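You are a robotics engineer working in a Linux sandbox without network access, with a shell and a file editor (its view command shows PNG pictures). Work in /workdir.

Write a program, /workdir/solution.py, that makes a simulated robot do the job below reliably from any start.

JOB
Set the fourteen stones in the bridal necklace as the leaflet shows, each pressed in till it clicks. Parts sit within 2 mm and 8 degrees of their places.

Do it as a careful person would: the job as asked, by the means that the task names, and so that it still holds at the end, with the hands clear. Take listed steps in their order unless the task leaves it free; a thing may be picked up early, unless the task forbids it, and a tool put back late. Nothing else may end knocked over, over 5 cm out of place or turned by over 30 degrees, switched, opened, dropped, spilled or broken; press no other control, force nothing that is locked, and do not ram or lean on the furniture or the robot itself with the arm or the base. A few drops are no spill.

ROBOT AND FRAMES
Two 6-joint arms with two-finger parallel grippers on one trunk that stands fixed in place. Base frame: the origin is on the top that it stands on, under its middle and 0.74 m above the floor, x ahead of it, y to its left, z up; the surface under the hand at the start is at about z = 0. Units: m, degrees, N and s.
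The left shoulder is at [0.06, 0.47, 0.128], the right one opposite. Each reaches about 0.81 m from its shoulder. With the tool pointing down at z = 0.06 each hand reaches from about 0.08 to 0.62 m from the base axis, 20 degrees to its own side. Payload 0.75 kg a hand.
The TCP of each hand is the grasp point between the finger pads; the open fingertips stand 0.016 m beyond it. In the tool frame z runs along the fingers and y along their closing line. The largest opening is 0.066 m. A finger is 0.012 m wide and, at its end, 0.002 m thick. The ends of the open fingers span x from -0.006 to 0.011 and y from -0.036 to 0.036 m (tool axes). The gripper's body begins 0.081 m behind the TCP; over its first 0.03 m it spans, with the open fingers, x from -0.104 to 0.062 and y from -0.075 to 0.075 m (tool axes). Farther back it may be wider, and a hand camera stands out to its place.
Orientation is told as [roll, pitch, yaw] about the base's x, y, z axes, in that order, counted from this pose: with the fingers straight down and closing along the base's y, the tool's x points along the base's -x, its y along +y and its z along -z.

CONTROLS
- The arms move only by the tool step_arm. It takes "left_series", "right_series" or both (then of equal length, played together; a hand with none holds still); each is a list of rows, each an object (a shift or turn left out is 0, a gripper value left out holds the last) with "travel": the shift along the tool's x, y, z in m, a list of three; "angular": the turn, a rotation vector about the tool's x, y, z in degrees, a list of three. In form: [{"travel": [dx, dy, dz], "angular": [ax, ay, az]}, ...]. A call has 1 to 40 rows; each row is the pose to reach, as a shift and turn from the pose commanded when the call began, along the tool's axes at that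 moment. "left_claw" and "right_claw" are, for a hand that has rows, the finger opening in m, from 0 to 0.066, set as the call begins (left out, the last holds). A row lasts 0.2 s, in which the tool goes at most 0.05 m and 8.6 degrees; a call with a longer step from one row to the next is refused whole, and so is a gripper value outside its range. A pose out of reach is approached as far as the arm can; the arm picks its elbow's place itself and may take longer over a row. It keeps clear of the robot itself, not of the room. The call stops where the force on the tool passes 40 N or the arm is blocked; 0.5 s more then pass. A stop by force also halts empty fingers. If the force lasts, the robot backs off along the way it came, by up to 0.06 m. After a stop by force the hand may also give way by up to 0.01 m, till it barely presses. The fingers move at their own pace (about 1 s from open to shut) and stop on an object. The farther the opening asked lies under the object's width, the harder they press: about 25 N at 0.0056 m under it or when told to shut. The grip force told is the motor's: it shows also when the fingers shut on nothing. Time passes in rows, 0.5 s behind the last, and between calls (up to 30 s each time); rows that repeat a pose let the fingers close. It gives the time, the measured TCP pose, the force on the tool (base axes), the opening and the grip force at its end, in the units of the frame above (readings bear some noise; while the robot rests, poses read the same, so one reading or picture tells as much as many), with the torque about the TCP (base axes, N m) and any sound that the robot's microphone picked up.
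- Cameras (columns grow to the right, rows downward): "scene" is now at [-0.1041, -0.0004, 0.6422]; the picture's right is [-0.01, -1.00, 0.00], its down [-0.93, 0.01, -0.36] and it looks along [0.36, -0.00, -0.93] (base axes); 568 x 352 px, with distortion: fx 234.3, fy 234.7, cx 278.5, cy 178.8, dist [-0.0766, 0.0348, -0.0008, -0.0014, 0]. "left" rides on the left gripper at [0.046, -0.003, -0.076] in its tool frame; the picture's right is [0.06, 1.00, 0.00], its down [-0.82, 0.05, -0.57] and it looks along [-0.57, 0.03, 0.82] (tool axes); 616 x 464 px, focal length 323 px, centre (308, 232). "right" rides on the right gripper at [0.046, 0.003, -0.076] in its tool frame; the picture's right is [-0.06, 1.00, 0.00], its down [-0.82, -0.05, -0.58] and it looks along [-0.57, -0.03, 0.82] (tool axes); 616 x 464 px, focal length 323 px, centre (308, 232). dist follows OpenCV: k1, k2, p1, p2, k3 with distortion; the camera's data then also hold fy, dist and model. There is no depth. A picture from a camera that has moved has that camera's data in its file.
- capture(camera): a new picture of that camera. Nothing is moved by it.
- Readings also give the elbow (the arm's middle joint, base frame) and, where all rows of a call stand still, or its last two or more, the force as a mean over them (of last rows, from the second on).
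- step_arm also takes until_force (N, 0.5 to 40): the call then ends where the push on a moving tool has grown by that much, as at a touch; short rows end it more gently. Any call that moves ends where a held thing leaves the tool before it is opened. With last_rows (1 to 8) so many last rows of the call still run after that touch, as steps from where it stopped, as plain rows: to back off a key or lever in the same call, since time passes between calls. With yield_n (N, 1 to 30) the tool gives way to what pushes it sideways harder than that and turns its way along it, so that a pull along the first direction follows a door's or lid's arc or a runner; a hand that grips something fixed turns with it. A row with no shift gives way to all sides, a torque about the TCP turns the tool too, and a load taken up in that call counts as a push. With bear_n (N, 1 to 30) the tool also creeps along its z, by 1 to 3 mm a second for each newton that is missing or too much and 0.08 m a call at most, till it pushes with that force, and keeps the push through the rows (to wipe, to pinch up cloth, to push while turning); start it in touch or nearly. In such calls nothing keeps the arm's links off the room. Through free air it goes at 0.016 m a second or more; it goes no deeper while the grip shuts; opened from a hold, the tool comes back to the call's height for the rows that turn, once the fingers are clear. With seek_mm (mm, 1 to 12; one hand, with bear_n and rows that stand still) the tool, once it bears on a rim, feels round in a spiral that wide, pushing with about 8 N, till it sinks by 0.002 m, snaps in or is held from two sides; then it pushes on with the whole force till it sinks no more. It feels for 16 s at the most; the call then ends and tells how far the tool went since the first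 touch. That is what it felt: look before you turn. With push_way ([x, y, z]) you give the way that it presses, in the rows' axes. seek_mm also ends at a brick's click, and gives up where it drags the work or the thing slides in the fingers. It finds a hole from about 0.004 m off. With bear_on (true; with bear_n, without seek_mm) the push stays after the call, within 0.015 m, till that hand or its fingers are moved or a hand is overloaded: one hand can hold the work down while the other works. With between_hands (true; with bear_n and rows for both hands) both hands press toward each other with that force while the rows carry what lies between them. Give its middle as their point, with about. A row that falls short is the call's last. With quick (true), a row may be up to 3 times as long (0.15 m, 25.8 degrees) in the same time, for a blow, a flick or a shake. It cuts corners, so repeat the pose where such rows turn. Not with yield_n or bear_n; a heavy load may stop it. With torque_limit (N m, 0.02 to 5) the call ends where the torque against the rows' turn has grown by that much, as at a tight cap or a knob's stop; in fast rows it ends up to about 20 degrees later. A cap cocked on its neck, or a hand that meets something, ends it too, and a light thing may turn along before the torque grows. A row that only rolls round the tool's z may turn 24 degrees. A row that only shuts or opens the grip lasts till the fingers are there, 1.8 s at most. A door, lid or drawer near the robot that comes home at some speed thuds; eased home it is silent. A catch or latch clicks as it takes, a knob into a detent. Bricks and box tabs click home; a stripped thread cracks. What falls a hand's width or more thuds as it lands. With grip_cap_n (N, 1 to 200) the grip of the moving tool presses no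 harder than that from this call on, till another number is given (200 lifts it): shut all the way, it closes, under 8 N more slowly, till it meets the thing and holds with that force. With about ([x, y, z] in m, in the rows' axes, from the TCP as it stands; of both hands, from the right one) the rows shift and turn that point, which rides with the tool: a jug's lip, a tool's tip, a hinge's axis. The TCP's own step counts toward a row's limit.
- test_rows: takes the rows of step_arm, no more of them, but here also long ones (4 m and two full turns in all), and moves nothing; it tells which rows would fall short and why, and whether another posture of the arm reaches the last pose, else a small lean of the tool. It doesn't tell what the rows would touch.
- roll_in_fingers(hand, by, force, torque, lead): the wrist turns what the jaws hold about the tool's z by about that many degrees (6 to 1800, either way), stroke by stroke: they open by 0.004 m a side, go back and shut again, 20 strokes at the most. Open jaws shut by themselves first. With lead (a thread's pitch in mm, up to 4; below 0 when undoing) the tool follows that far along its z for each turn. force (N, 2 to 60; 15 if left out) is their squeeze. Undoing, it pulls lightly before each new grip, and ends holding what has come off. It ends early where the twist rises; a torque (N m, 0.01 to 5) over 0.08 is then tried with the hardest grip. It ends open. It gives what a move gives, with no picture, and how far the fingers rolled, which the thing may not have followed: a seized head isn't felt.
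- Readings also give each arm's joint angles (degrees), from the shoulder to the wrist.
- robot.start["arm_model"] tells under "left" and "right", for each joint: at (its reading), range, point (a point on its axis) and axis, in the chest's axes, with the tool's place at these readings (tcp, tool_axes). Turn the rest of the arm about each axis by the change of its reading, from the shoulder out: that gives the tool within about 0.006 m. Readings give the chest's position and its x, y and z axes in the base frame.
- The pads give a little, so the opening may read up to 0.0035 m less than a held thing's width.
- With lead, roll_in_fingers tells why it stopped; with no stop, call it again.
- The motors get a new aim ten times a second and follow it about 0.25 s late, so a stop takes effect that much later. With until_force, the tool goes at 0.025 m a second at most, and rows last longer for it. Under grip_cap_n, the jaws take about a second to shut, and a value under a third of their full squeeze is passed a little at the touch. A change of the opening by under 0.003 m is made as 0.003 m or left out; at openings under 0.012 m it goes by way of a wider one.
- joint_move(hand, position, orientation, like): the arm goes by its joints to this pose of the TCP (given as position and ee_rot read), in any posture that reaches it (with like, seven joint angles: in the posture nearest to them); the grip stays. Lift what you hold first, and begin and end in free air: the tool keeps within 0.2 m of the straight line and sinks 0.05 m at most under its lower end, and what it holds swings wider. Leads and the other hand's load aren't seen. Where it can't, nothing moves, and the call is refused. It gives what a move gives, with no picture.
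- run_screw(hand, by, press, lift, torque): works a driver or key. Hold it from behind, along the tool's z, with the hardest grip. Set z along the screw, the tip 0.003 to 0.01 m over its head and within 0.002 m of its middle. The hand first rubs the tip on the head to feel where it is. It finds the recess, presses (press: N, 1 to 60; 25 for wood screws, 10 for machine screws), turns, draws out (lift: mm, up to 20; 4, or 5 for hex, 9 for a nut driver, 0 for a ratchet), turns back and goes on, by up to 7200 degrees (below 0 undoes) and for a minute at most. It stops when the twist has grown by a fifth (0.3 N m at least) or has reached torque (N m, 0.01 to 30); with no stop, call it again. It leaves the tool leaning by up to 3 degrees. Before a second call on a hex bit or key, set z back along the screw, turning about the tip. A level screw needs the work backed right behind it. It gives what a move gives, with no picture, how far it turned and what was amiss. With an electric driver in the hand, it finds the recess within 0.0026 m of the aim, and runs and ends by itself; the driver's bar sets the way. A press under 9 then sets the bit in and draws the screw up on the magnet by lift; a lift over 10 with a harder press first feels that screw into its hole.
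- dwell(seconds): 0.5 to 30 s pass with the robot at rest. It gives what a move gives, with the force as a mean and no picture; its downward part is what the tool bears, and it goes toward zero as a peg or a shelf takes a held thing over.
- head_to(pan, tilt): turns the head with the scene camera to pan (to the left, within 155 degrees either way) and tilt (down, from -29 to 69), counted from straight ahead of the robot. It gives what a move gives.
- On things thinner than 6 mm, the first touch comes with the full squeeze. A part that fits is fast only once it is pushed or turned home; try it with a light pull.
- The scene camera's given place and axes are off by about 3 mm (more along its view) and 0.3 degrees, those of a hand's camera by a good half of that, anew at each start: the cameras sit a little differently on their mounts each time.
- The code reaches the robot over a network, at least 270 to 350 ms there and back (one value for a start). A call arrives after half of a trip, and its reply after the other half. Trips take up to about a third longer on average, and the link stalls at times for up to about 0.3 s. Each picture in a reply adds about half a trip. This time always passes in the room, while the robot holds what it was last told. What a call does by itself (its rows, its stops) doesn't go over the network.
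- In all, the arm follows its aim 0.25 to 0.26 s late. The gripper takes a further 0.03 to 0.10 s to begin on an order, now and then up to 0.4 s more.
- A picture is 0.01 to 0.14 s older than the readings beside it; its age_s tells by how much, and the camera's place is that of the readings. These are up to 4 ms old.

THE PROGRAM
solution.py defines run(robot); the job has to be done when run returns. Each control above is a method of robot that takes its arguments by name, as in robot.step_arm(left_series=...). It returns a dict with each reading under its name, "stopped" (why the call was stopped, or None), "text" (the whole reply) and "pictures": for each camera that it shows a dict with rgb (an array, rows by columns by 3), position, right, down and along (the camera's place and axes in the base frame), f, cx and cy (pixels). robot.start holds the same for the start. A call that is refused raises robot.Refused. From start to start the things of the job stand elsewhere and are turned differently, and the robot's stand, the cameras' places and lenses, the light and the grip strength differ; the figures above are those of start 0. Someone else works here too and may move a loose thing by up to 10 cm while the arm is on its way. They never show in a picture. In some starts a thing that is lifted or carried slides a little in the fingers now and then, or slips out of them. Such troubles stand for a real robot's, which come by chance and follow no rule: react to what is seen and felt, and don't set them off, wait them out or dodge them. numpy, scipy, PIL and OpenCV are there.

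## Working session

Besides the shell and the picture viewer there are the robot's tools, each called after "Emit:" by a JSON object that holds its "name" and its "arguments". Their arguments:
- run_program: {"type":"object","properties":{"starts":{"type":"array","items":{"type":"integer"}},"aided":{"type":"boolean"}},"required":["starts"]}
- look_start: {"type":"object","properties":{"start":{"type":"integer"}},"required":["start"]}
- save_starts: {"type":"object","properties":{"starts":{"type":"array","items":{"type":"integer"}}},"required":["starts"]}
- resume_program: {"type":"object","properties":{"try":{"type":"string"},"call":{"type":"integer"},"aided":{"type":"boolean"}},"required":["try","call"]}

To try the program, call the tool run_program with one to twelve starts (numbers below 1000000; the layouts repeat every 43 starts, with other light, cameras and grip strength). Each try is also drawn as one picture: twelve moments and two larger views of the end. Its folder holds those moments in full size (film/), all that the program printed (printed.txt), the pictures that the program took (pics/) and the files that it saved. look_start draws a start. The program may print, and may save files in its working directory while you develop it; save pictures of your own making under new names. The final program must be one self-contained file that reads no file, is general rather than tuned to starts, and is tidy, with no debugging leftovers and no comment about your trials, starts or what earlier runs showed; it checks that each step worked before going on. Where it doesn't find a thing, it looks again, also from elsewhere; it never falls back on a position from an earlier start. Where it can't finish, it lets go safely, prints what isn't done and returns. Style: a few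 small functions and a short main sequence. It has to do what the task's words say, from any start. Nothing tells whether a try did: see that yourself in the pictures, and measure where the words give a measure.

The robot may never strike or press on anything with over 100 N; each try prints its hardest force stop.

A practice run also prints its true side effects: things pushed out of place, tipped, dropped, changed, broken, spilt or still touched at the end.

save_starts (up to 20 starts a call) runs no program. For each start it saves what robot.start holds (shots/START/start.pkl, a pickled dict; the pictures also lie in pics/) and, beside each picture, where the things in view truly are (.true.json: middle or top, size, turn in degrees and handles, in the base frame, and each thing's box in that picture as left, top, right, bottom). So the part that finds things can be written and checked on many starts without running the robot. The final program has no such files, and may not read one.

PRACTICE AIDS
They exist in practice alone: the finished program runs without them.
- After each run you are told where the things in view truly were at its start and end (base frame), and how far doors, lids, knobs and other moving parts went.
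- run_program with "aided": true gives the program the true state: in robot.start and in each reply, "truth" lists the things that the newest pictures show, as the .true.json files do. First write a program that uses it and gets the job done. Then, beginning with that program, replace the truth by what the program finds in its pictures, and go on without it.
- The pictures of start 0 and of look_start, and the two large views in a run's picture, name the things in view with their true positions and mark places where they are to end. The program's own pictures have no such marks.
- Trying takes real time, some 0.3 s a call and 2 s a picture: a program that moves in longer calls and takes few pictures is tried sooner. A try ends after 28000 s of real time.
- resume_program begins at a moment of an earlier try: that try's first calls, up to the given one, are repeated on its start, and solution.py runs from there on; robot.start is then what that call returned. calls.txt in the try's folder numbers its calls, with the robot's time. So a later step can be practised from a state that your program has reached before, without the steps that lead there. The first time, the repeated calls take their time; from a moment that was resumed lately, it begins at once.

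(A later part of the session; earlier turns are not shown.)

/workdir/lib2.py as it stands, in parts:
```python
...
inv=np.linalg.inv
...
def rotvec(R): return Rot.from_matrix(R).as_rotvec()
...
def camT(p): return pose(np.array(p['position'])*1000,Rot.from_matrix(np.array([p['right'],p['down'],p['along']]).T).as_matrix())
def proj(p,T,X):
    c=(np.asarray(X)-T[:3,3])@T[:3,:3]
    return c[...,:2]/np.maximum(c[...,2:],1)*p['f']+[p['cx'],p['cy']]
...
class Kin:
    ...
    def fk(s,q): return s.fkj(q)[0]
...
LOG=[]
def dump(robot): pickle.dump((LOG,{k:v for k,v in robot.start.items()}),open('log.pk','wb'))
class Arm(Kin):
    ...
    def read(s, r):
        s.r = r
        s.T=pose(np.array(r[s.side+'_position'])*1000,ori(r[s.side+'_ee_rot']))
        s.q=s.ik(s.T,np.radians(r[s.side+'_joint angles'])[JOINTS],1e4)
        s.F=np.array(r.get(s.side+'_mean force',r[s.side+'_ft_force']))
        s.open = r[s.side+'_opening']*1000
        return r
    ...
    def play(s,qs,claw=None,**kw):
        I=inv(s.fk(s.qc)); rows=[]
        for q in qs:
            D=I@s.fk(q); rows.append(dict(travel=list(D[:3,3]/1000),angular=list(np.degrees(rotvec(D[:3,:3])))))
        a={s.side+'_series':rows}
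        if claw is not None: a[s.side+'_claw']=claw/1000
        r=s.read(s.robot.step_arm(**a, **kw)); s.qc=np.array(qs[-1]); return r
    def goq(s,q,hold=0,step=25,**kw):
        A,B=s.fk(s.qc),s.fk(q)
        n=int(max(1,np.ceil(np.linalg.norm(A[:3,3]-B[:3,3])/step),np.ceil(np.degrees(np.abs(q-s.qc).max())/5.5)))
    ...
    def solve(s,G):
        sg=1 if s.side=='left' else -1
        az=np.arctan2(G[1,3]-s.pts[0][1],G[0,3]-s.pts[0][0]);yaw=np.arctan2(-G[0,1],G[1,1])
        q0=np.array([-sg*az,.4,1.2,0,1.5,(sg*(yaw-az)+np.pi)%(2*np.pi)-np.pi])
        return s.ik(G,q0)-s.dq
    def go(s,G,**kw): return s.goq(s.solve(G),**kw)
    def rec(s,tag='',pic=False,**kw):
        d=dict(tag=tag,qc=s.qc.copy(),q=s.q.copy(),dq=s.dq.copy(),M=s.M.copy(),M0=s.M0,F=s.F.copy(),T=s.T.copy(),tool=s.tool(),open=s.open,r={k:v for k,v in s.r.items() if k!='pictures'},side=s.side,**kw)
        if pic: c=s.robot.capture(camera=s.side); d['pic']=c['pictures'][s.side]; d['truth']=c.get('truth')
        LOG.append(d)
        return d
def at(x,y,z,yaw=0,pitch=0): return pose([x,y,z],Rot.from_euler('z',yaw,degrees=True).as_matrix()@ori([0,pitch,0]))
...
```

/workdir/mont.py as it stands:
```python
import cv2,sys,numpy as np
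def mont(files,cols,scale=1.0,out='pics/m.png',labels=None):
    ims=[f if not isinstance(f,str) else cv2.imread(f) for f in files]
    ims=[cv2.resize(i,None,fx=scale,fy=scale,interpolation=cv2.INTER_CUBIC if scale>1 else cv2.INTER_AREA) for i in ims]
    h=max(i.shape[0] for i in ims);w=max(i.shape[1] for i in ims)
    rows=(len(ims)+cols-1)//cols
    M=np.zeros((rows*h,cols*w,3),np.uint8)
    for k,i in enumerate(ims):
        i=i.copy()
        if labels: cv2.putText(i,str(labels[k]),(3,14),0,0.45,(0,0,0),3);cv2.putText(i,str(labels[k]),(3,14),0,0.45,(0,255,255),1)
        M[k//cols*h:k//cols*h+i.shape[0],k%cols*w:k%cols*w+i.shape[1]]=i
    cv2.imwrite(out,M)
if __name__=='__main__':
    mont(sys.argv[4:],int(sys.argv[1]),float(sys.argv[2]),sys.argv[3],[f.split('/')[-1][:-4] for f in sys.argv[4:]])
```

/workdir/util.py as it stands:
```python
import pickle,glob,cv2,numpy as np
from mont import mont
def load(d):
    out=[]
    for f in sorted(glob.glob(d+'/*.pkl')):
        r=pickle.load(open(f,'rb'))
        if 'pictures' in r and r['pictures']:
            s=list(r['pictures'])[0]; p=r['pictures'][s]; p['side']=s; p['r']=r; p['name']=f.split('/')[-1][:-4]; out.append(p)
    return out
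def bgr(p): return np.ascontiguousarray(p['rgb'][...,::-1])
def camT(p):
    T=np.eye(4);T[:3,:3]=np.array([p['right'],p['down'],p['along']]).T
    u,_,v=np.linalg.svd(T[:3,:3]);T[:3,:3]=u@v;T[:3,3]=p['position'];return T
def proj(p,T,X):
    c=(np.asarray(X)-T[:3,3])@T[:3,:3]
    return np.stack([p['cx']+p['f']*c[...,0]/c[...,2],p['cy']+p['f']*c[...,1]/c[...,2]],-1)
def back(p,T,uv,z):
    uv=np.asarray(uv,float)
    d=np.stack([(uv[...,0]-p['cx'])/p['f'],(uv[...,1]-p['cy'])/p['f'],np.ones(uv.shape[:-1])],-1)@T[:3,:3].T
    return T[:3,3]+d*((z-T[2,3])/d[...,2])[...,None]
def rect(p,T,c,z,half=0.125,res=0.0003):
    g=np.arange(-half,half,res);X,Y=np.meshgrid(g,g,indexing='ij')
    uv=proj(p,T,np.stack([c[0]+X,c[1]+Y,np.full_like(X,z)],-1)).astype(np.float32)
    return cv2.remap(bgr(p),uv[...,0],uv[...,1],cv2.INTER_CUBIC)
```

View /workdir/runs/009_start0/film.png

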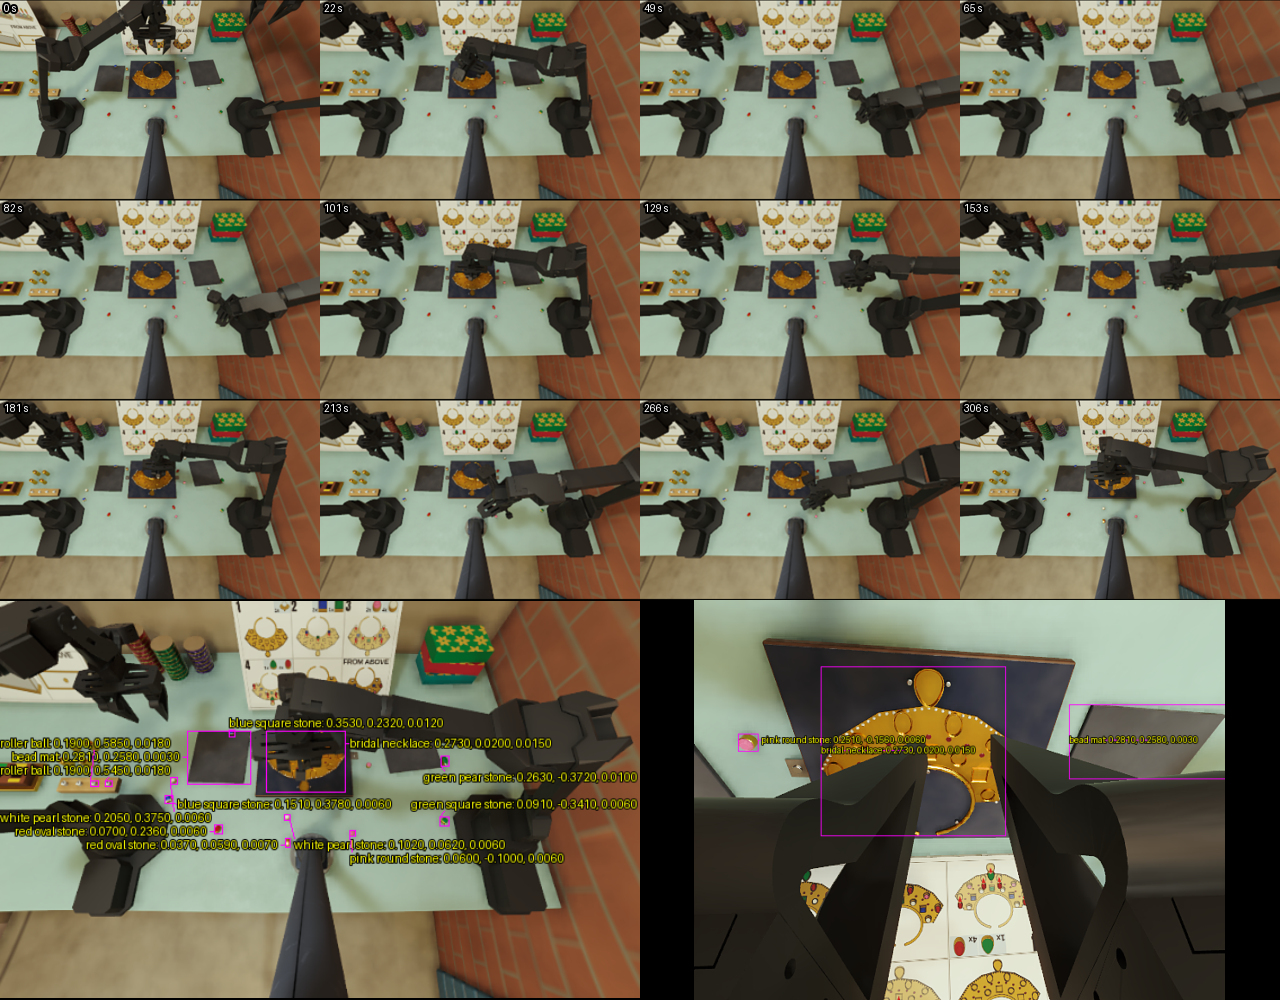

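```bash
cd /workdir; tail -62 runs/009_start0/printed.txt | cut -c1-500
```

```text
left_position: [0.2692, 0.3502, 0.1986]
left_ee_rot: [-0.6, 0.0, 0.0]
left_ft_force: [-0.9, 0.2, 0.4]
left_mean force: [-0.44, -0.1, 0.13]
left_wrist_torque: [0.05, 0.02, 0.0]
left_opening: 0.066
left_finger_force: 0.0
left_joint angles: [29.3, -22.3, 0.0, 118.0, 0.6, 84.0, 29.2]
left_elbow: [0.0091, 0.4988, 0.4279]
right_position: [0.1142, -0.0995, 0.0207]
right_ee_rot: [-0.6, 1.7, 28.2]
right_ft_force: [-0.4, 0.2, 0.5]
right_mean force: [-0.27, 0.32, -0.43]
right_wrist_torque: [-0.03, 0.01, -0.03]
right_opening: 0.0124
right_finger_force: 24.7
right_joint angles: [81.2, 16.0, 0.0, 110.9, 1.2, 54.7, 52.2]
right_elbow: [0.0822, -0.3319, 0.4001]
right joints allow a turn about the tool's z of: [120.0, -220.0]
chest position: [0.0001, -0.0, 0.1281]
chest axes: [[1.0, 0.0, 0.0], [0.0, 1.0, 0.0], [0.0, 0.0, 1.0]]
head pan, tilt: [-0.4, 68.8]
hardest press of base, trunk or arm so far: 49 N
stops so far: 6, the hardest at 52 N
zg 4.742041190226416
servo 7 [ 1.92 -0.57  1.08]
track 36 [ 0.17 -0.23 -0.42 -0.12  0.22 -0.  ]
42 [ 1.83  1.25 46.17] [ 1.3  4.4 -0.3] 12.4 [] None
38 [ 1.73  0.8  43.7 ] [1.6 3.2 0.1] 12.4 [] None
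34 [ 1.62  0.59 41.39] [0.6 2.4 0.1] 12.4 [] None
30 [ 2.12  0.57 39.62] [0.9 2.3 0.8] 12.4 [] None
26 [ 2.42  0.27 37.62] [0.8 2.7 5.6] 12.4 [] None
[{'name': 'white pearl stone', 'centre': [0.257, -0.012, 0.021], 'size': [0.014, 0.014, 0.012], 'yaw': 144.0, 'tilt': 90, 'foot_top_z': [0.013, 0.03]}, {'name': 'red oval stone', 'centre': [0.219, -0.003, 0.021], 'size': [0.014, 0.021, 0.012], 'yaw': -88.0, 'tilt': 1, 'foot_top_z': [0.015, 0.028]}]
22 [ 2.6   0.46 37.51] [-1.  1. 10.] 12.4 [] None
18 [ 2.58  0.46 37.45] [-0.6 -1.2 13.2] 12.4 [] None
10 [ 2.38  0.21 36.36] [-2.8 -3.9 18.1] 12.6 [('heard', 'snap')] None
0 [ 2.35  0.2  36.37] [ -5.5 -11.1  29.7] 12.6 [] None
-10 [ 2.44  0.21 35.37] [1.  1.4 4.2] 12.7 [] stopped in row 1 (right hand): the force on the tool passed its limit at 45 N (the readings are from after the stop); the commanded pose is now the measured one
time: 299.2
left_position: [0.2692, 0.3502, 0.1986]
left_ee_rot: [-0.6, 0.0, 0.0]
left_ft_force: [-0.4, 0.6, 0.2]
left_wrist_torque: [0.04, 0.0, 0.03]
left_opening: 0.066
left_finger_force: 0.1
left_joint angles: [29.3, -22.3, 0.0, 118.0, 0.6, 84.0, 29.2]
left_elbow: [0.0091, 0.4988, 0.4279]
right_position: [0.2233, -0.0077, 0.0334]
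right_ee_rot: [2.0, 0.5, 2.1]
right_ft_force: [1.0, 1.4, 4.2]
right_wrist_torque: [-0.18, 0.13, 0.02]
right_opening: 0.0127
right_finger_force: 24.9
right_joint angles: [70.0, 31.9, 0.0, 81.4, 1.4, 65.1, 67.3]
right_elbow: [0.1312, -0.274, 0.351]
right joints allow a turn about the tool's z of: [100.0, -240.0]
chest position: [0.0001, -0.0, 0.1281]
chest axes: [[1.0, 0.0, 0.0], [0.0, 1.0, 0.0], [0.0, 0.0, 1.0]]
head pan, tilt: [-0.4, 68.8]
hardest press of base, trunk or arm so far: 49 N
stops so far: 7, the hardest at 52 N
stopped in row 1 (right hand): the force on the tool passed its limit at 45 N (the readings are from after the stop); the commanded pose is now the measured one
```

```bash
cd /workdir; python3 - <<'E'
s=open('lib2.py').read()
s=s.replace("r=s.read(s.robot.step_arm(**a, **kw)); s.qc=np.array(qs[-1]); return r",
"r=s.read(s.robot.step_arm(**a, **kw)); s.qc=np.array(qs[-1])\n        if r['stopped'] or 'bear_n' in kw: s.qc=s.q.copy()\n        return r")
open('lib2.py','w').write(s)
E
cat lib2.py > solution.py; cat >> solution.py <<'E'
def probe(A,G):
    q=A.solve(G);n=12;I=inv(A.fk(A.qc));rows=[]
    for k in range(1,n+1):
        D=I@A.fk(A.qc+(q-A.qc)*k/n); rows.append(dict(travel=list(D[:3,3]/1000),angular=list(np.degrees(rotvec(D[:3,:3])))))
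    r=A.robot.test_rows(**{A.side+'_series':rows})
    return r
def run(robot):
    L=Arm(robot,'left'); R=Arm(robot,'right')
    L.go(at(270,350,200))
    R.go(at(150,-250,150,0))
    for x,y,yaw,pitch in [(83,-333,47,0),(83,-333,90,0),(83,-333,0,0),(83,-333,180,0),(83,-333,-60,0),(83,-333,90,20),(83,-333,90,-20),(83,-300,90,0),(83,-270,90,0),(60,-50,0,0),(60,-50,60,0),(60,-50,140,0),(60,-50,-40,0),(80,0,0,0),(80,0,90,0),(80,0,180,0)]:
        r=probe(R,at(x,y,20,yaw,pitch));print(x,y,yaw,pitch,r['text'],{k:v for k,v in r.items() if k!='text'})
    # gripper seen by the other hand and the head
    R.go(at(300,-120,200,0),claw=14)
    L.go(at(300,250,200,90,0));L.go(at(300,130,290,90,-55),claw=66,hold=2)
    for yaw in (0,45,90,180):
        R.go(at(300,-120,200,yaw),hold=2);R.rec('R');L.read(R.r);L.rec('L',True)
    LOG.append(dict(tag='scene',pic=robot.capture(camera='scene')['pictures']['scene']))
    dump(robot)
E
python3 -c "
from lib2 import *
print(at(300,130,290,90,-55),at(0,0,0,0,20))"
```

```text
[[ -0.    -1.     0.   300.  ]
 [ -0.57   0.     0.82 130.  ]
 [ -0.82   0.    -0.57 290.  ]
 [  0.     0.     0.     1.  ]] [[-0.94  0.   -0.34  0.  ]
 [ 0.    1.    0.    0.  ]
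 [ 0.34  0.   -0.94  0.  ]
 [ 0.    0.    0.    1.  ]]
```

```bash
cd /workdir; sed -i 's/L.go(at(300,250,200,90,0));L.go(at(300,130,290,90,-55),claw=66,hold=2)/L.go(at(300,250,200,-90,0));L.go(at(300,130,290,-90,-50),claw=66,hold=2)/' solution.py
```

```text
(no output)
```

Emit:
{"name": "run_program", "arguments": {"starts": [0], "aided": true}}

```text
start 0: the program ran to its end; ended at 40 s after 30 calls; force stops 0; side effects: none; picture: runs/010_start0/film.png
truly, at the start (base frame, m): green square stone middle [0.083, -0.333, 0.006], turned 137.0 degrees; blue square stone middle [0.353, 0.232, 0.012], turned -170.0 degrees; blue square stone middle [0.151, 0.378, 0.006], turned 114.0 degrees; white pearl stone middle [0.216, -0.288, 0.006], turned 180.0 degrees; white pearl stone middle [0.417, -0.175, 0.006], turned -2.0 degrees; white pearl stone middle [0.205, 0.375, 0.006], turned 145.0 degrees; white pearl stone middle [0.115, 0.055, 0.006], turned -139.0 degrees; pink round stone middle [0.251, -0.156, 0.006], turned 133.0 degrees; pink round stone middle [0.06, -0.1, 0.006], turned 158.0 degrees; red oval stone middle [0.108, -0.09, 0.006], turned -63.0 degrees; red oval stone middle [0.338, 0.165, 0.007], turned 18.0 degrees; red oval stone middle [0.325, -0.124, 0.006], turned 47.0 degrees; red oval stone middle [0.07, 0.236, 0.006], turned -120.0 degrees; green pear stone middle [0.263, -0.372, 0.01], turned 79.0 degrees; bridal necklace middle [0.273, 0.02, 0.015], turned -90.0 degrees; leaflet middle [0.541, -0.016, 0.133], turned -89.0 degrees
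truly, at the end (base frame, m): green square stone middle [0.083, -0.333, 0.006], turned 137.0 degrees; blue square stone middle [0.353, 0.232, 0.012], turned -170.0 degrees; blue square stone middle [0.151, 0.378, 0.006], turned 114.0 degrees; white pearl stone middle [0.216, -0.288, 0.006], turned 180.0 degrees; white pearl stone middle [0.417, -0.175, 0.006], turned -2.0 degrees; white pearl stone middle [0.205, 0.375, 0.006], turned 145.0 degrees; white pearl stone middle [0.115, 0.055, 0.006], turned -139.0 degrees; pink round stone middle [0.251, -0.156, 0.006], turned 133.0 degrees; pink round stone middle [0.06, -0.1, 0.006], turned 158.0 degrees; red oval stone middle [0.108, -0.09, 0.006], turned -63.0 degrees; red oval stone middle [0.338, 0.165, 0.007], turned 18.0 degrees; red oval stone middle [0.325, -0.124, 0.006], turned 47.0 degrees; red oval stone middle [0.07, 0.236, 0.006], turned -120.0 degrees; green pear stone middle [0.263, -0.372, 0.01], turned 79.0 degrees; bridal necklace middle [0.273, 0.02, 0.015], turned -90.0 degrees; bead mat middle [0.319, -0.279, 0.003], turned -83.0 degrees
lear posture reaches the last pose from here; it does with the tool turned by [0.0, 15.0, 0.0] degrees about the base axes)", 'truth': [{'name': 'green square stone', 'centre': [0.083, -0.333, 0.006], 'size': [0.014, 0.014, 0.012], 'yaw': 137.0, 'tilt': 0, 'foot_top_z': [0.0, 0.013]}, {'name': 'blue square stone', 'centre': [0.353, 0.232, 0.012], 'size': [0.014, 0.014, 0.012], 'yaw': -170.0, 'tilt': 0, 'foot_top_z': [0.006, 0.019]}, {'name': 'blue square stone', 'centre': [0.151, 0.378, 0.006], 'size': [0.014, 0.014, 0.012], 'yaw': 114.0, 'tilt': 0, 'foot_top_z': [0.0, 0.013]}, {'name': 'white pearl stone', 'centre': [0.216, -0.288, 0.006], 'size': [0.014, 0.014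, 0.012], 'yaw': 180.0, 'tilt': 0, 'foot_top_z': [0.0, 0.013]}, {'name': 'white pearl stone', 'centre': [0.417, -0.175, 0.006], 'size': [0.014, 0.014, 0.012], 'yaw': -2.0, 'tilt': 0, 'foot_top_z': [0.0, 0.013]}, {'name': 'white pearl stone', 'centre': [0.205, 0.375, 0.006], 'size': [0.014, 0.014, 0.012], 'yaw': 145.0, 'tilt': 0, 'foot_top_z': [0.0, 0.013]}, {'name': 'white pearl stone', 'centre': [0.115, 0.055, 0.006], 'size': [0.014, 0.014, 0.012], 'yaw': -139.0, 'tilt': 0, 'foot_top_z': [0.0, 0.013]}, {'name': 'pink round stone', 'centre': [0.251, -0.156, 0.006], 'size': [0.014, 0.014, 0.012], 'yaw': 133.0, 'tilt': 0, 'foot_top_z': [0.0, 0.013]}, {'name': 'pink round stone', 'centre': [0.06, -0.1, 0.006], 'size': [0.014, 0.014, 0.012], 'yaw': 158.0, 'tilt': 0, 'foot_top_z': [0.0, 0.013]}, {'name': 'red oval stone', 'centre': [0.108, -0.09, 0.006], 'size': [0.014, 0.021, 0.012], 'yaw': -63.0, 'tilt': 0, 'foot_top_z': [0.0, 0.013]}, {'name': 'red oval stone', 'centre': [0.338, 0.165, 0.007], 'size': [0.014, 0.021, 0.012], 'yaw': 18.0, 'tilt': 90, 'foot_top_z': [-0.002, 0.016]}, {'name': 'red oval stone', 'centre': [0.325, -0.124, 0.006], 'size': [0.014, 0.021, 0.012], 'yaw': 47.0, 'tilt': 0, 'foot_top_z': [0.0, 0.013]}, {'name': 'red oval stone', 'centre': [0.07, 0.236, 0.006], 'size': [0.014, 0.021, 0.012], 'yaw': -120.0, 'tilt': 0, 'foot_top_z': [0.0, 0.013]}, {'name': 'green pear stone', 'centre': [0.263, -0.372, 0.01], 'size': [0.021, 0.03, 0.012], 'yaw': 79.0, 'tilt': 21, 'foot_top_z': [-0.001, 0.021]}, {'name': 'bead mat', 'centre': [0.281, 0.258, 0.003], 'size': [0.155, 0.165, 0.006], 'yaw': -91.0, 'tilt': 0, 'foot_top_z': [0.0, 0.006]}, {'name': 'bead mat', 'centre': [0.319, -0.279, 0.003], 'size': [0.155, 0.165, 0.006], 'yaw': -83.0, 'tilt': 0, 'foot_top_z': [0.0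, 0.006]}], 'pictures': {}}
```

```bash
cd /workdir; grep -v "^ *$" runs/010_start0/printed.txt | sed "s/'truth.*//" | cut -c1-420 | head -60; python3 -c "
import pickle
from util import *
LOG,start=pickle.load(open('runs/010_start0/log.pk','rb'))
mont([bgr(l['pic']) for l in LOG if 'pic' in l],3,1,'pics/m.png')"
```

```text
83 -333 47 0 right hand would fall short: row 11, 12 (row 11: the arm would meet the robot's body; short by 0.014 m and 4.0 degrees; no clear posture reaches the last pose from here; it does with the tool turned by [-20.0, -22.0, 0.0] degrees about the base axes) {'stopped': None, 'right hand would fall short': "row 11, 12 (row 11: the arm would meet the robot's body; short by 0.014 m and 4.0 degrees; no clear postur
83 -333 90 0 every row is in reach {'stopped': None, 'every row is in reach': '', 
83 -333 0 0 right hand would fall short: row 10, 11, 12 (row 10: the arm would meet the robot's body; short by 0.008 m and 0.0 degrees; no clear posture reaches the last pose from here) {'stopped': None, 'right hand would fall short': "row 10, 11, 12 (row 10: the arm would meet the robot's body; short by 0.008 m and 0.0 degrees; no clear posture reaches the last pose from here)", 
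83 -333 180 0 right hand would fall short: row 10, 11, 12 (row 10: the arm would meet the robot's body; short by 0.005 m and 5.0 degrees; no clear posture reaches the last pose from here; it does with the tool turned by [-21.0, 21.0, 0.0] degrees about the base axes) {'stopped': None, 'right hand would fall short': "row 10, 11, 12 (row 10: the arm would meet the robot's body; short by 0.005 m and 5.0 degrees; no clea
83 -333 -60 0 right hand would fall short: row 10, 11, 12 (row 10: the arm would meet the robot's body; short by 0.008 m and 3.0 degrees; no clear posture reaches the last pose from here; it does with the tool turned by [-29.0, 8.0, 0.0] degrees about the base axes) {'stopped': None, 'right hand would fall short': "row 10, 11, 12 (row 10: the arm would meet the robot's body; short by 0.008 m and 3.0 degrees; no clear
83 -333 90 20 every row is in reach {'stopped': None, 'every row is in reach': '', 
83 -333 90 -20 right hand would fall short: row 11, 12 (row 11: the arm would meet the robot's body; short by 0.008 m and 4.0 degrees; no clear posture reaches the last pose from here; it does with the tool turned by [-30.0, 0.0, 0.0] degrees about the base axes) {'stopped': None, 'right hand would fall short': "row 11, 12 (row 11: the arm would meet the robot's body; short by 0.008 m and 4.0 degrees; no clear postur
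83 -300 90 0 every row is in reach {'stopped': None, 'every row is in reach': '', 
83 -270 90 0 every row is in reach {'stopped': None, 'every row is in reach': '', 
60 -50 0 0 right hand would fall short: row 12 (row 12: the arm would meet the robot's body; short by 0.011 m and 0.0 degrees; no clear posture reaches the last pose from here; it does with the tool turned by [0.0, 30.0, 0.0] degrees about the base axes) {'stopped': None, 'right hand would fall short': "row 12 (row 12: the arm would meet the robot's body; short by 0.011 m and 0.0 degrees; no clear posture reaches the
60 -50 60 0 right hand would fall short: row 11, 12 (row 11: the arm would meet the robot's body; short by 0.003 m and 1.0 degrees; no clear posture reaches the last pose from here) {'stopped': None, 'right hand would fall short': "row 11, 12 (row 11: the arm would meet the robot's body; short by 0.003 m and 1.0 degrees; no clear posture reaches the last pose from here)", 
60 -50 140 0 right hand would fall short: row 11, 12 (row 11: the arm would meet the robot's body; short by 0.009 m and 4.0 degrees; no clear posture reaches the last pose from here; it does with the tool turned by [23.0, -19.0, 0.0] degrees about the base axes) {'stopped': None, 'right hand would fall short': "row 11, 12 (row 11: the arm would meet the robot's body; short by 0.009 m and 4.0 degrees; no clear posture
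60 -50 -40 0 right hand would fall short: row 12 (row 12: the arm would meet the robot's body; short by 0.009 m and 1.0 degrees; no clear posture reaches the last pose from here; it does with the tool turned by [-1.0, 15.0, 0.0] degrees about the base axes) {'stopped': None, 'right hand would fall short': "row 12 (row 12: the arm would meet the robot's body; short by 0.009 m and 1.0 degrees; no clear posture reaches 
80 0 0 0 every row is in reach {'stopped': None, 'every row is in reach': '', 
80 0 90 0 right hand would fall short: row 12 (row 12: the arm would meet the robot's body; short by 0.03 m and 8.0 degrees; no clear posture reaches the last pose from here) {'stopped': None, 'right hand would fall short': "row 12 (row 12: the arm would meet the robot's body; short by 0.03 m and 8.0 degrees; no clear posture reaches the last pose from here)", 
80 0 180 0 right hand would fall short: row 11, 12 (row 11: the arm would meet the robot's body; short by 0.022 m and 13.0 degrees; no clear posture reaches the last pose from here; it does with the tool turned by [0.0, 15.0, 0.0] degrees about the base axes) {'stopped': None, 'right hand would fall short': "row 11, 12 (row 11: the arm would meet the robot's body; short by 0.022 m and 13.0 degrees; no clear posture r
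```

View /workdir/pics/m.png

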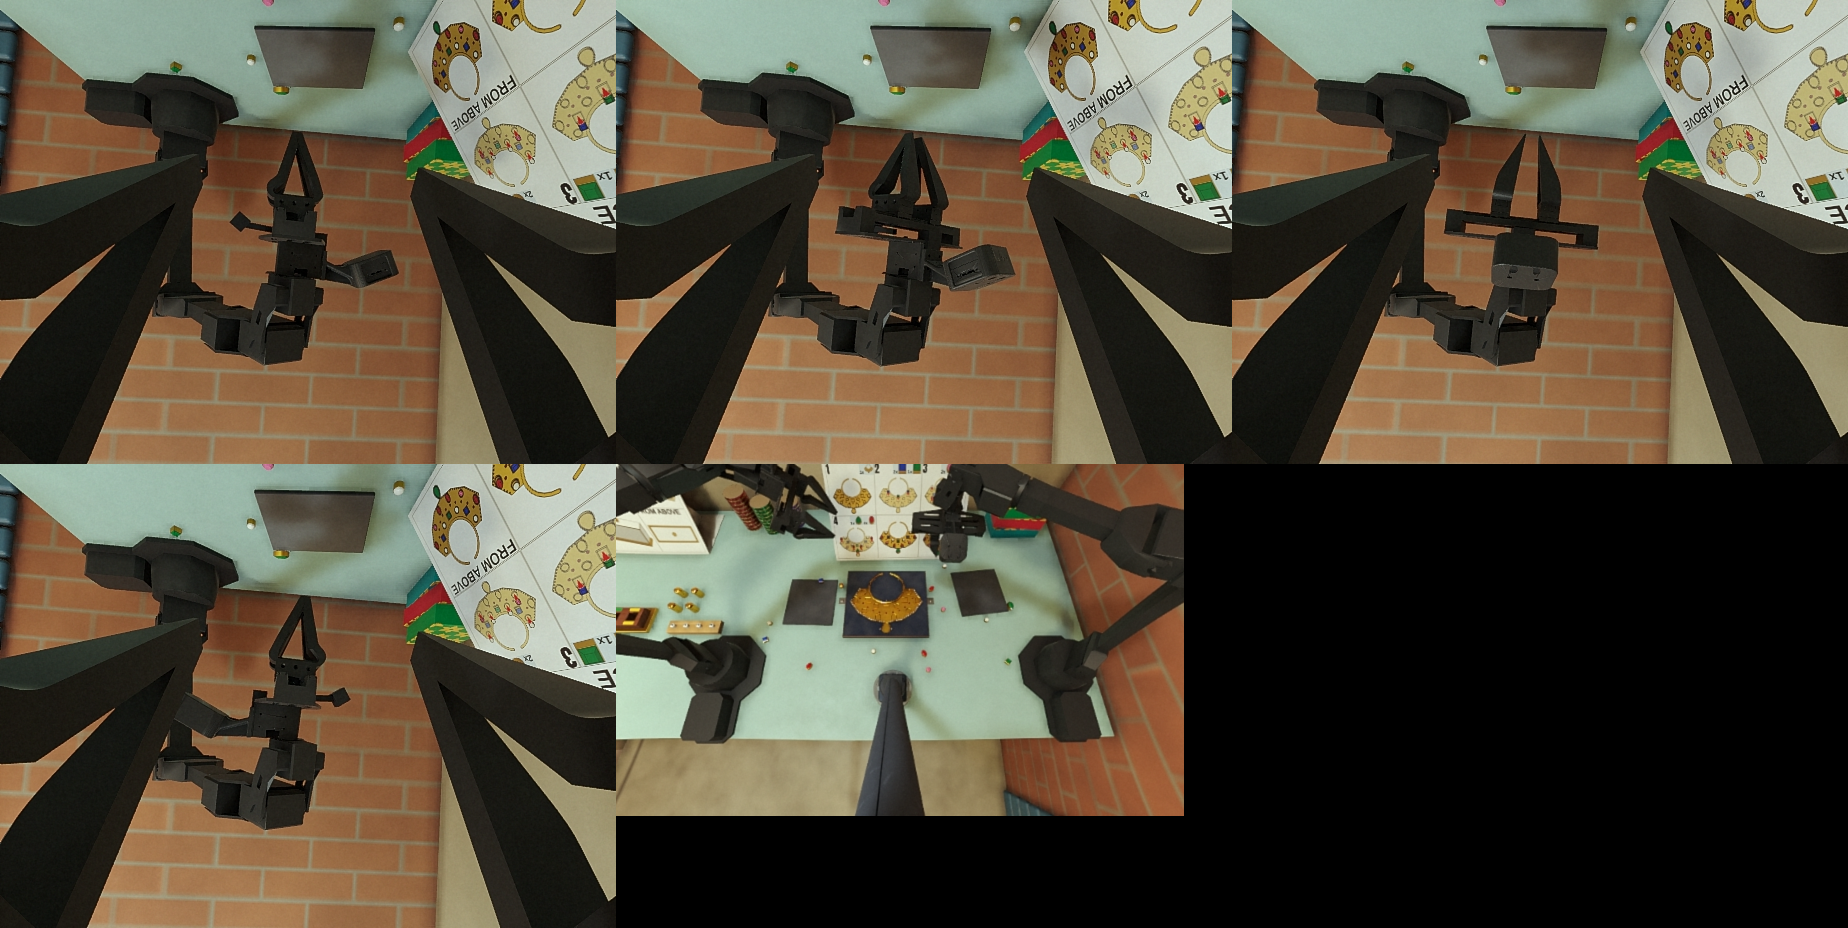

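```bash
cd /workdir; cat > an6.py <<'E'
from lib2 import *
from util import bgr,mont
LOG,start=pickle.load(open('runs/010_start0/log.pk','rb'))
ims=[]
for k,plane in((0,'xz'),(4,'yz'),(6,'xz')):
    R,L=LOG[k],LOG[k+1];p=L['pic'];C=inv(R['T'])@camT(p)
    a,b=np.meshgrid(np.arange(-140,140,.5),np.arange(-260,50,.5))
    X=np.stack([a,0*a,b],-1) if plane=='xz' else np.stack([0*a,a,b],-1)
    uv=proj(p,C,X).astype(np.float32);im=cv2.remap(bgr(p),uv[...,0],uv[...,1],cv2.INTER_CUBIC)
    im=(255*(im/255.)**.6).astype(np.uint8)
    for v in range(-140,140,20): cv2.line(im,((v+140)*2,0),((v+140)*2,620),(0,255,255) if v==0 else (90,160,160),1);cv2.putText(im,str(v),((v+140)*2,612),0,.35,(255,255,255))
    for v in range(-260,50,20): cv2.line(im,(0,(v+260)*2),(560,(v+260)*2),(0,255,255) if v==0 else (90,160,160),1);cv2.putText(im,str(v),(0,(v+260)*2),0,.35,(255,255,255))
    ims.append(im)
mont(ims,3,1,'pics/m.png')
E
python3 an6.py
```

```text
(no output)
```

View /workdir/pics/m.png

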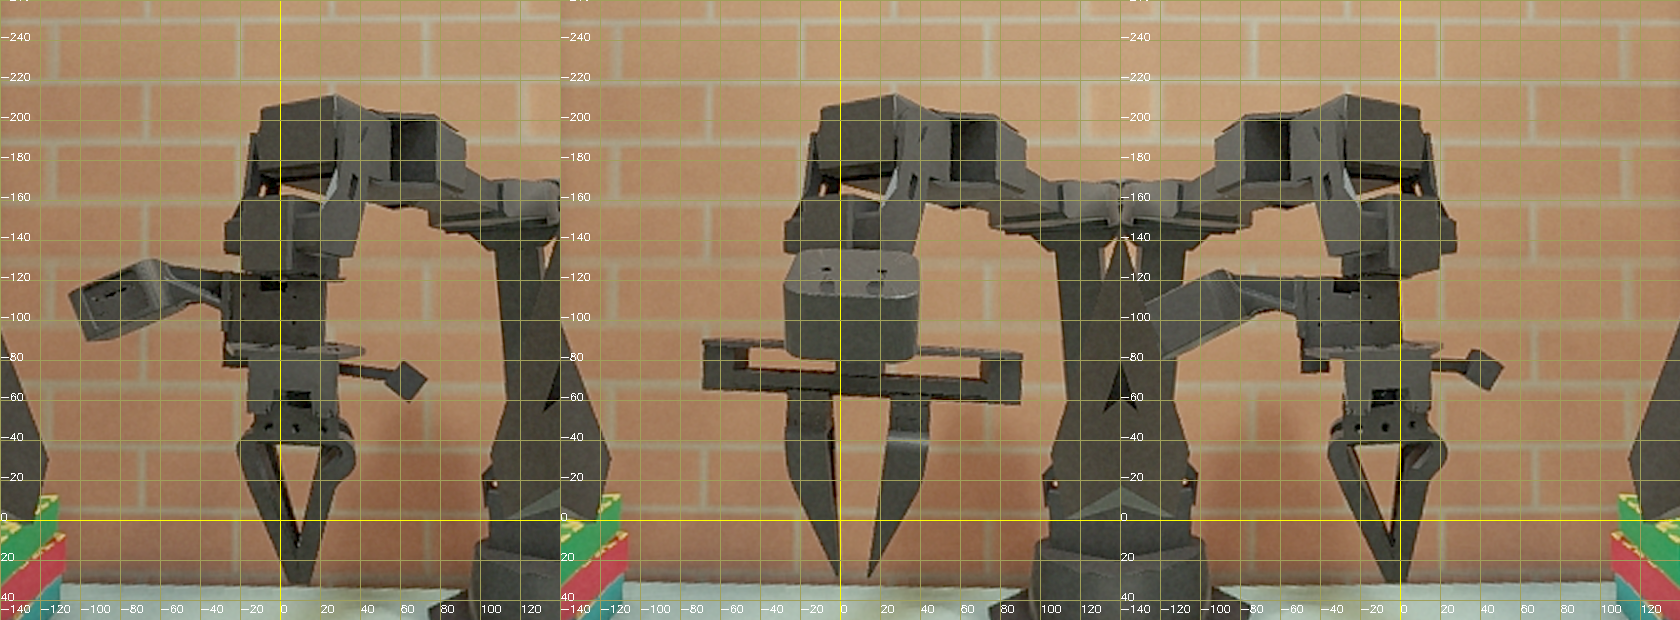

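```bash
cd /workdir; cat > an7.py <<'E'
from lib2 import *
from util import bgr,mont
allt=pickle.load(open('allt.pk','rb'))
ims=[]
for s in range(43):
    st=pickle.load(open(f'shots/{s}/start.pkl','rb'))
    l=[t for t in allt[s] if t['name']=='leaflet'];n=[t for t in allt[s] if 'necklace' in t['name']][0]
    if not l: print(s,'no leaflet',n['centre']); 
    else:
        l=l[0];c=np.array(l['centre'])*1000;a=np.radians(l['yaw']+90);fw=np.array([np.cos(a),np.sin(a)]);sd=np.array([-fw[1],fw[0]])
        foot=c[:2]-fw*l['size'][1]*500
        d=[]
        for t in allt[s]:
            if 'stone' in t['name']:
                v=np.array(t['centre'][:2])*1000-foot;dd=np.hypot(min(v@fw,0),max(abs(v@sd)-210,0))
                if dd<90: d.append((t['name'][:-6],int(v@fw),int(v@sd),t['tilt']))
        print(s,'pad far',n['centre'][0]*1000+118,n['centre'][1]*1000,'foot',foot,l['yaw'],l['size'],d)
    ims.append(bgr(st['pictures']['scene'])[:240,60:520])
mont(ims[:24],4,1,'pics/m.png',list(range(24)));mont(ims[24:],4,1,'pics/m2.png',list(range(24,43)))
E
python3 an7.py
```

```text
0 pad far 391.0 20.0 foot [444.51 -17.68] -89.0 [0.42, 0.193, 0.265] [('white pearl', -30, -156, 0)]
1 no leaflet [0.323, -0.03, 0.015]
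2 no leaflet [0.323, -0.03, 0.015]
3 no leaflet [0.323, -0.03, 0.015]
4 pad far 391.0 -30.0 foot [460.63  25.05] -93.0 [0.42, 0.193, 0.265] [('red oval', -41, 58, 0)]
5 no leaflet [0.323, -0.03, 0.015]
6 no leaflet [0.323, -0.03, 0.015]
7 pad far 391.0 20.0 foot [417.87 -18.41] -85.0 [0.42, 0.193, 0.265] [('blue square', 44, 254, 0), ('white pearl', -45, -283, 0), ('pink round', -65, -157, 0)]
8 pad far 441.0 -30.0 foot [ 479.69 -151.1 ] -81.0 [0.42, 0.193, 0.265] [('blue square', 49, 290, 0), ('red oval', -69, -45, 0)]
9 no leaflet [0.323, -0.08, 0.015]
10 pad far 441.0 -30.0 foot [495.87 -84.59] -95.0 [0.42, 0.193, 0.265] [('red oval', -75, -150, 0), ('red oval', -49, -109, 0)]
11 no leaflet [0.323, -0.03, 0.015]
12 no leaflet [0.273, 0.02, 0.015]
13 no leaflet [0.323, 0.02, 0.015]
14 pad far 441.0 -30.0 foot [477.44  -2.57] -98.0 [0.42, 0.193, 0.265] [('green square', 27, -264, 0), ('pink round', -83, -204, 129)]
15 no leaflet [0.323, -0.03, 0.015]
16 no leaflet [0.273, 0.02, 0.015]
17 pad far 441.0 -80.0 foot [ 484.5 -137. ] -90.0 [0.42, 0.193, 0.265] [('red oval', -66, -150, 0)]
18 no leaflet [0.323, -0.03, 0.015]
19 pad far 441.0 -30.0 foot [470.51  30.32] -89.0 [0.42, 0.193, 0.265] [('red oval', -39, 129, 0), ('red oval', -80, -245, 0)]
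20 no leaflet [0.273, 0.02, 0.015]
21 pad far 391.0 20.0 foot [439.56  18.37] -92.0 [0.42, 0.193, 0.265] [('pink round', 52, -295, 0), ('red oval', -29, -262, 0)]
22 no leaflet [0.323, 0.02, 0.015]
23 no leaflet [0.323, -0.08, 0.015]
24 pad far 391.0 20.0 foot [463.87 -12.59] -95.0 [0.42, 0.193, 0.265] [('pink round', -50, -114, 0), ('pink round', -39, -161, 0), ('red oval', -84, -199, 0)]
25 pad far 441.0 -30.0 foot [511.56 -56.37] -88.0 [0.42, 0.193, 0.265] [('pink round', -82, -183, 0), ('red oval', -74, 217, 0)]
26 pad far 391.0 20.0 foot [448.63  78.95] -87.0 [0.42, 0.193, 0.265] []
27 no leaflet [0.273, -0.03, 0.015]
28 no leaflet [0.323, -0.03, 0.015]
29 no leaflet [0.323, 0.02, 0.015]
30 pad far 441.0 -30.0 foot [519.51   5.32] -89.0 [0.42, 0.193, 0.265] []
31 no leaflet [0.323, 0.02, 0.015]
32 no leaflet [0.323, -0.03, 0.015]
33 no leaflet [0.273, 0.02, 0.015]
34 no leaflet [0.323, -0.08, 0.015]
35 pad far 441.0 -30.0 foot [510.5  32. ] -90.0 [0.42, 0.193, 0.265] [('red oval', -56, 151, 0)]
36 no leaflet [0.323, 0.02, 0.015]Traceback (most recent call last):
  File "/workdir/an7.py", line 7, in <module>
    l=[t for t in allt[s] if t['name']=='leaflet'];n=[t for t in allt[s] if 'necklace' in t['name']][0]
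                                                     ~~~~~~~~~~~~~~~~~~~~~~~~~~~~~~~~~~~~~~~~~~~~~~~^^^
IndexError: list index out of range
```

View /workdir/pics/m.png

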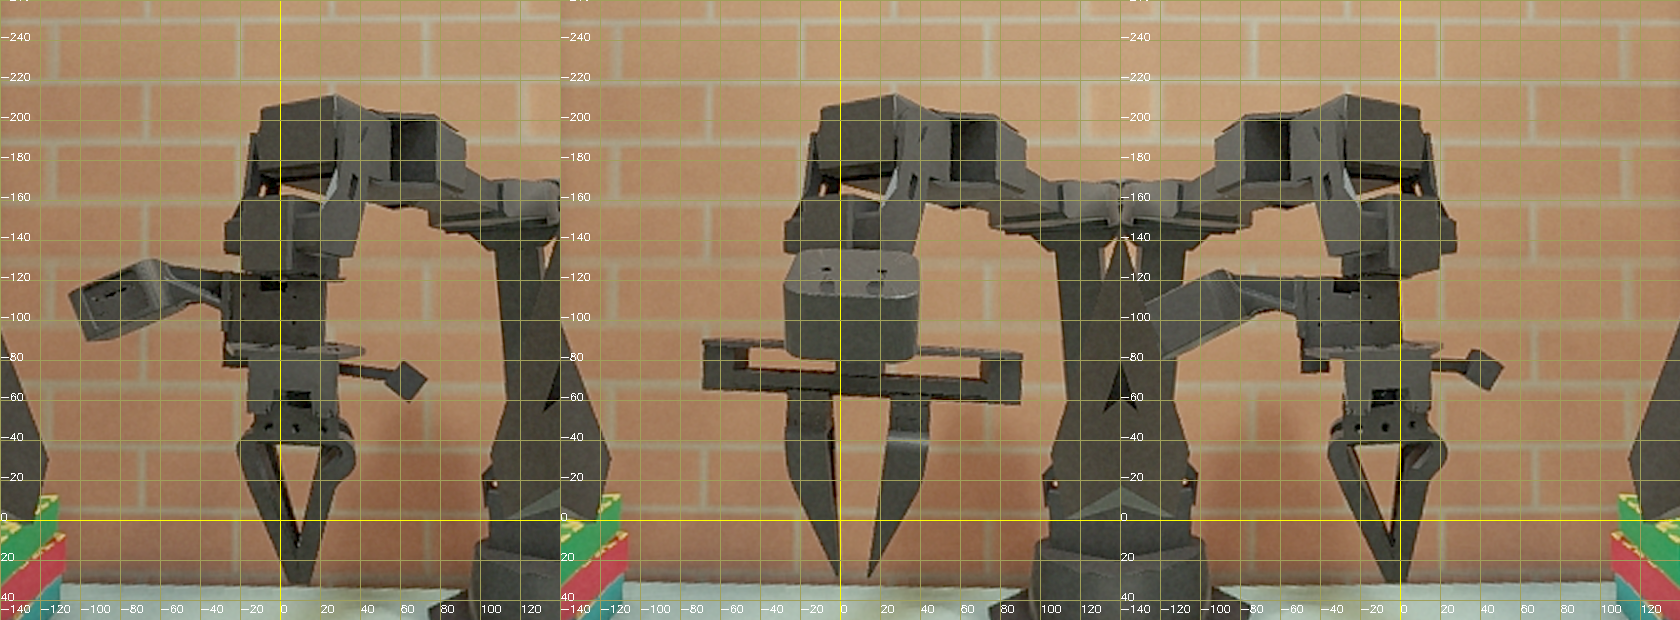

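```bash
cd /workdir; python3 - <<'E'
import pickle
from util import *
ims=[bgr(pickle.load(open(f'shots/{s}/start.pkl','rb'))['pictures']['scene'])[:240,60:520] for s in range(43)]
mont(ims[:24],4,1,'pics/m.png',list(range(24)));mont(ims[24:],4,1,'pics/m2.png',list(range(24,43)))
E
```

```text
(no output)
```

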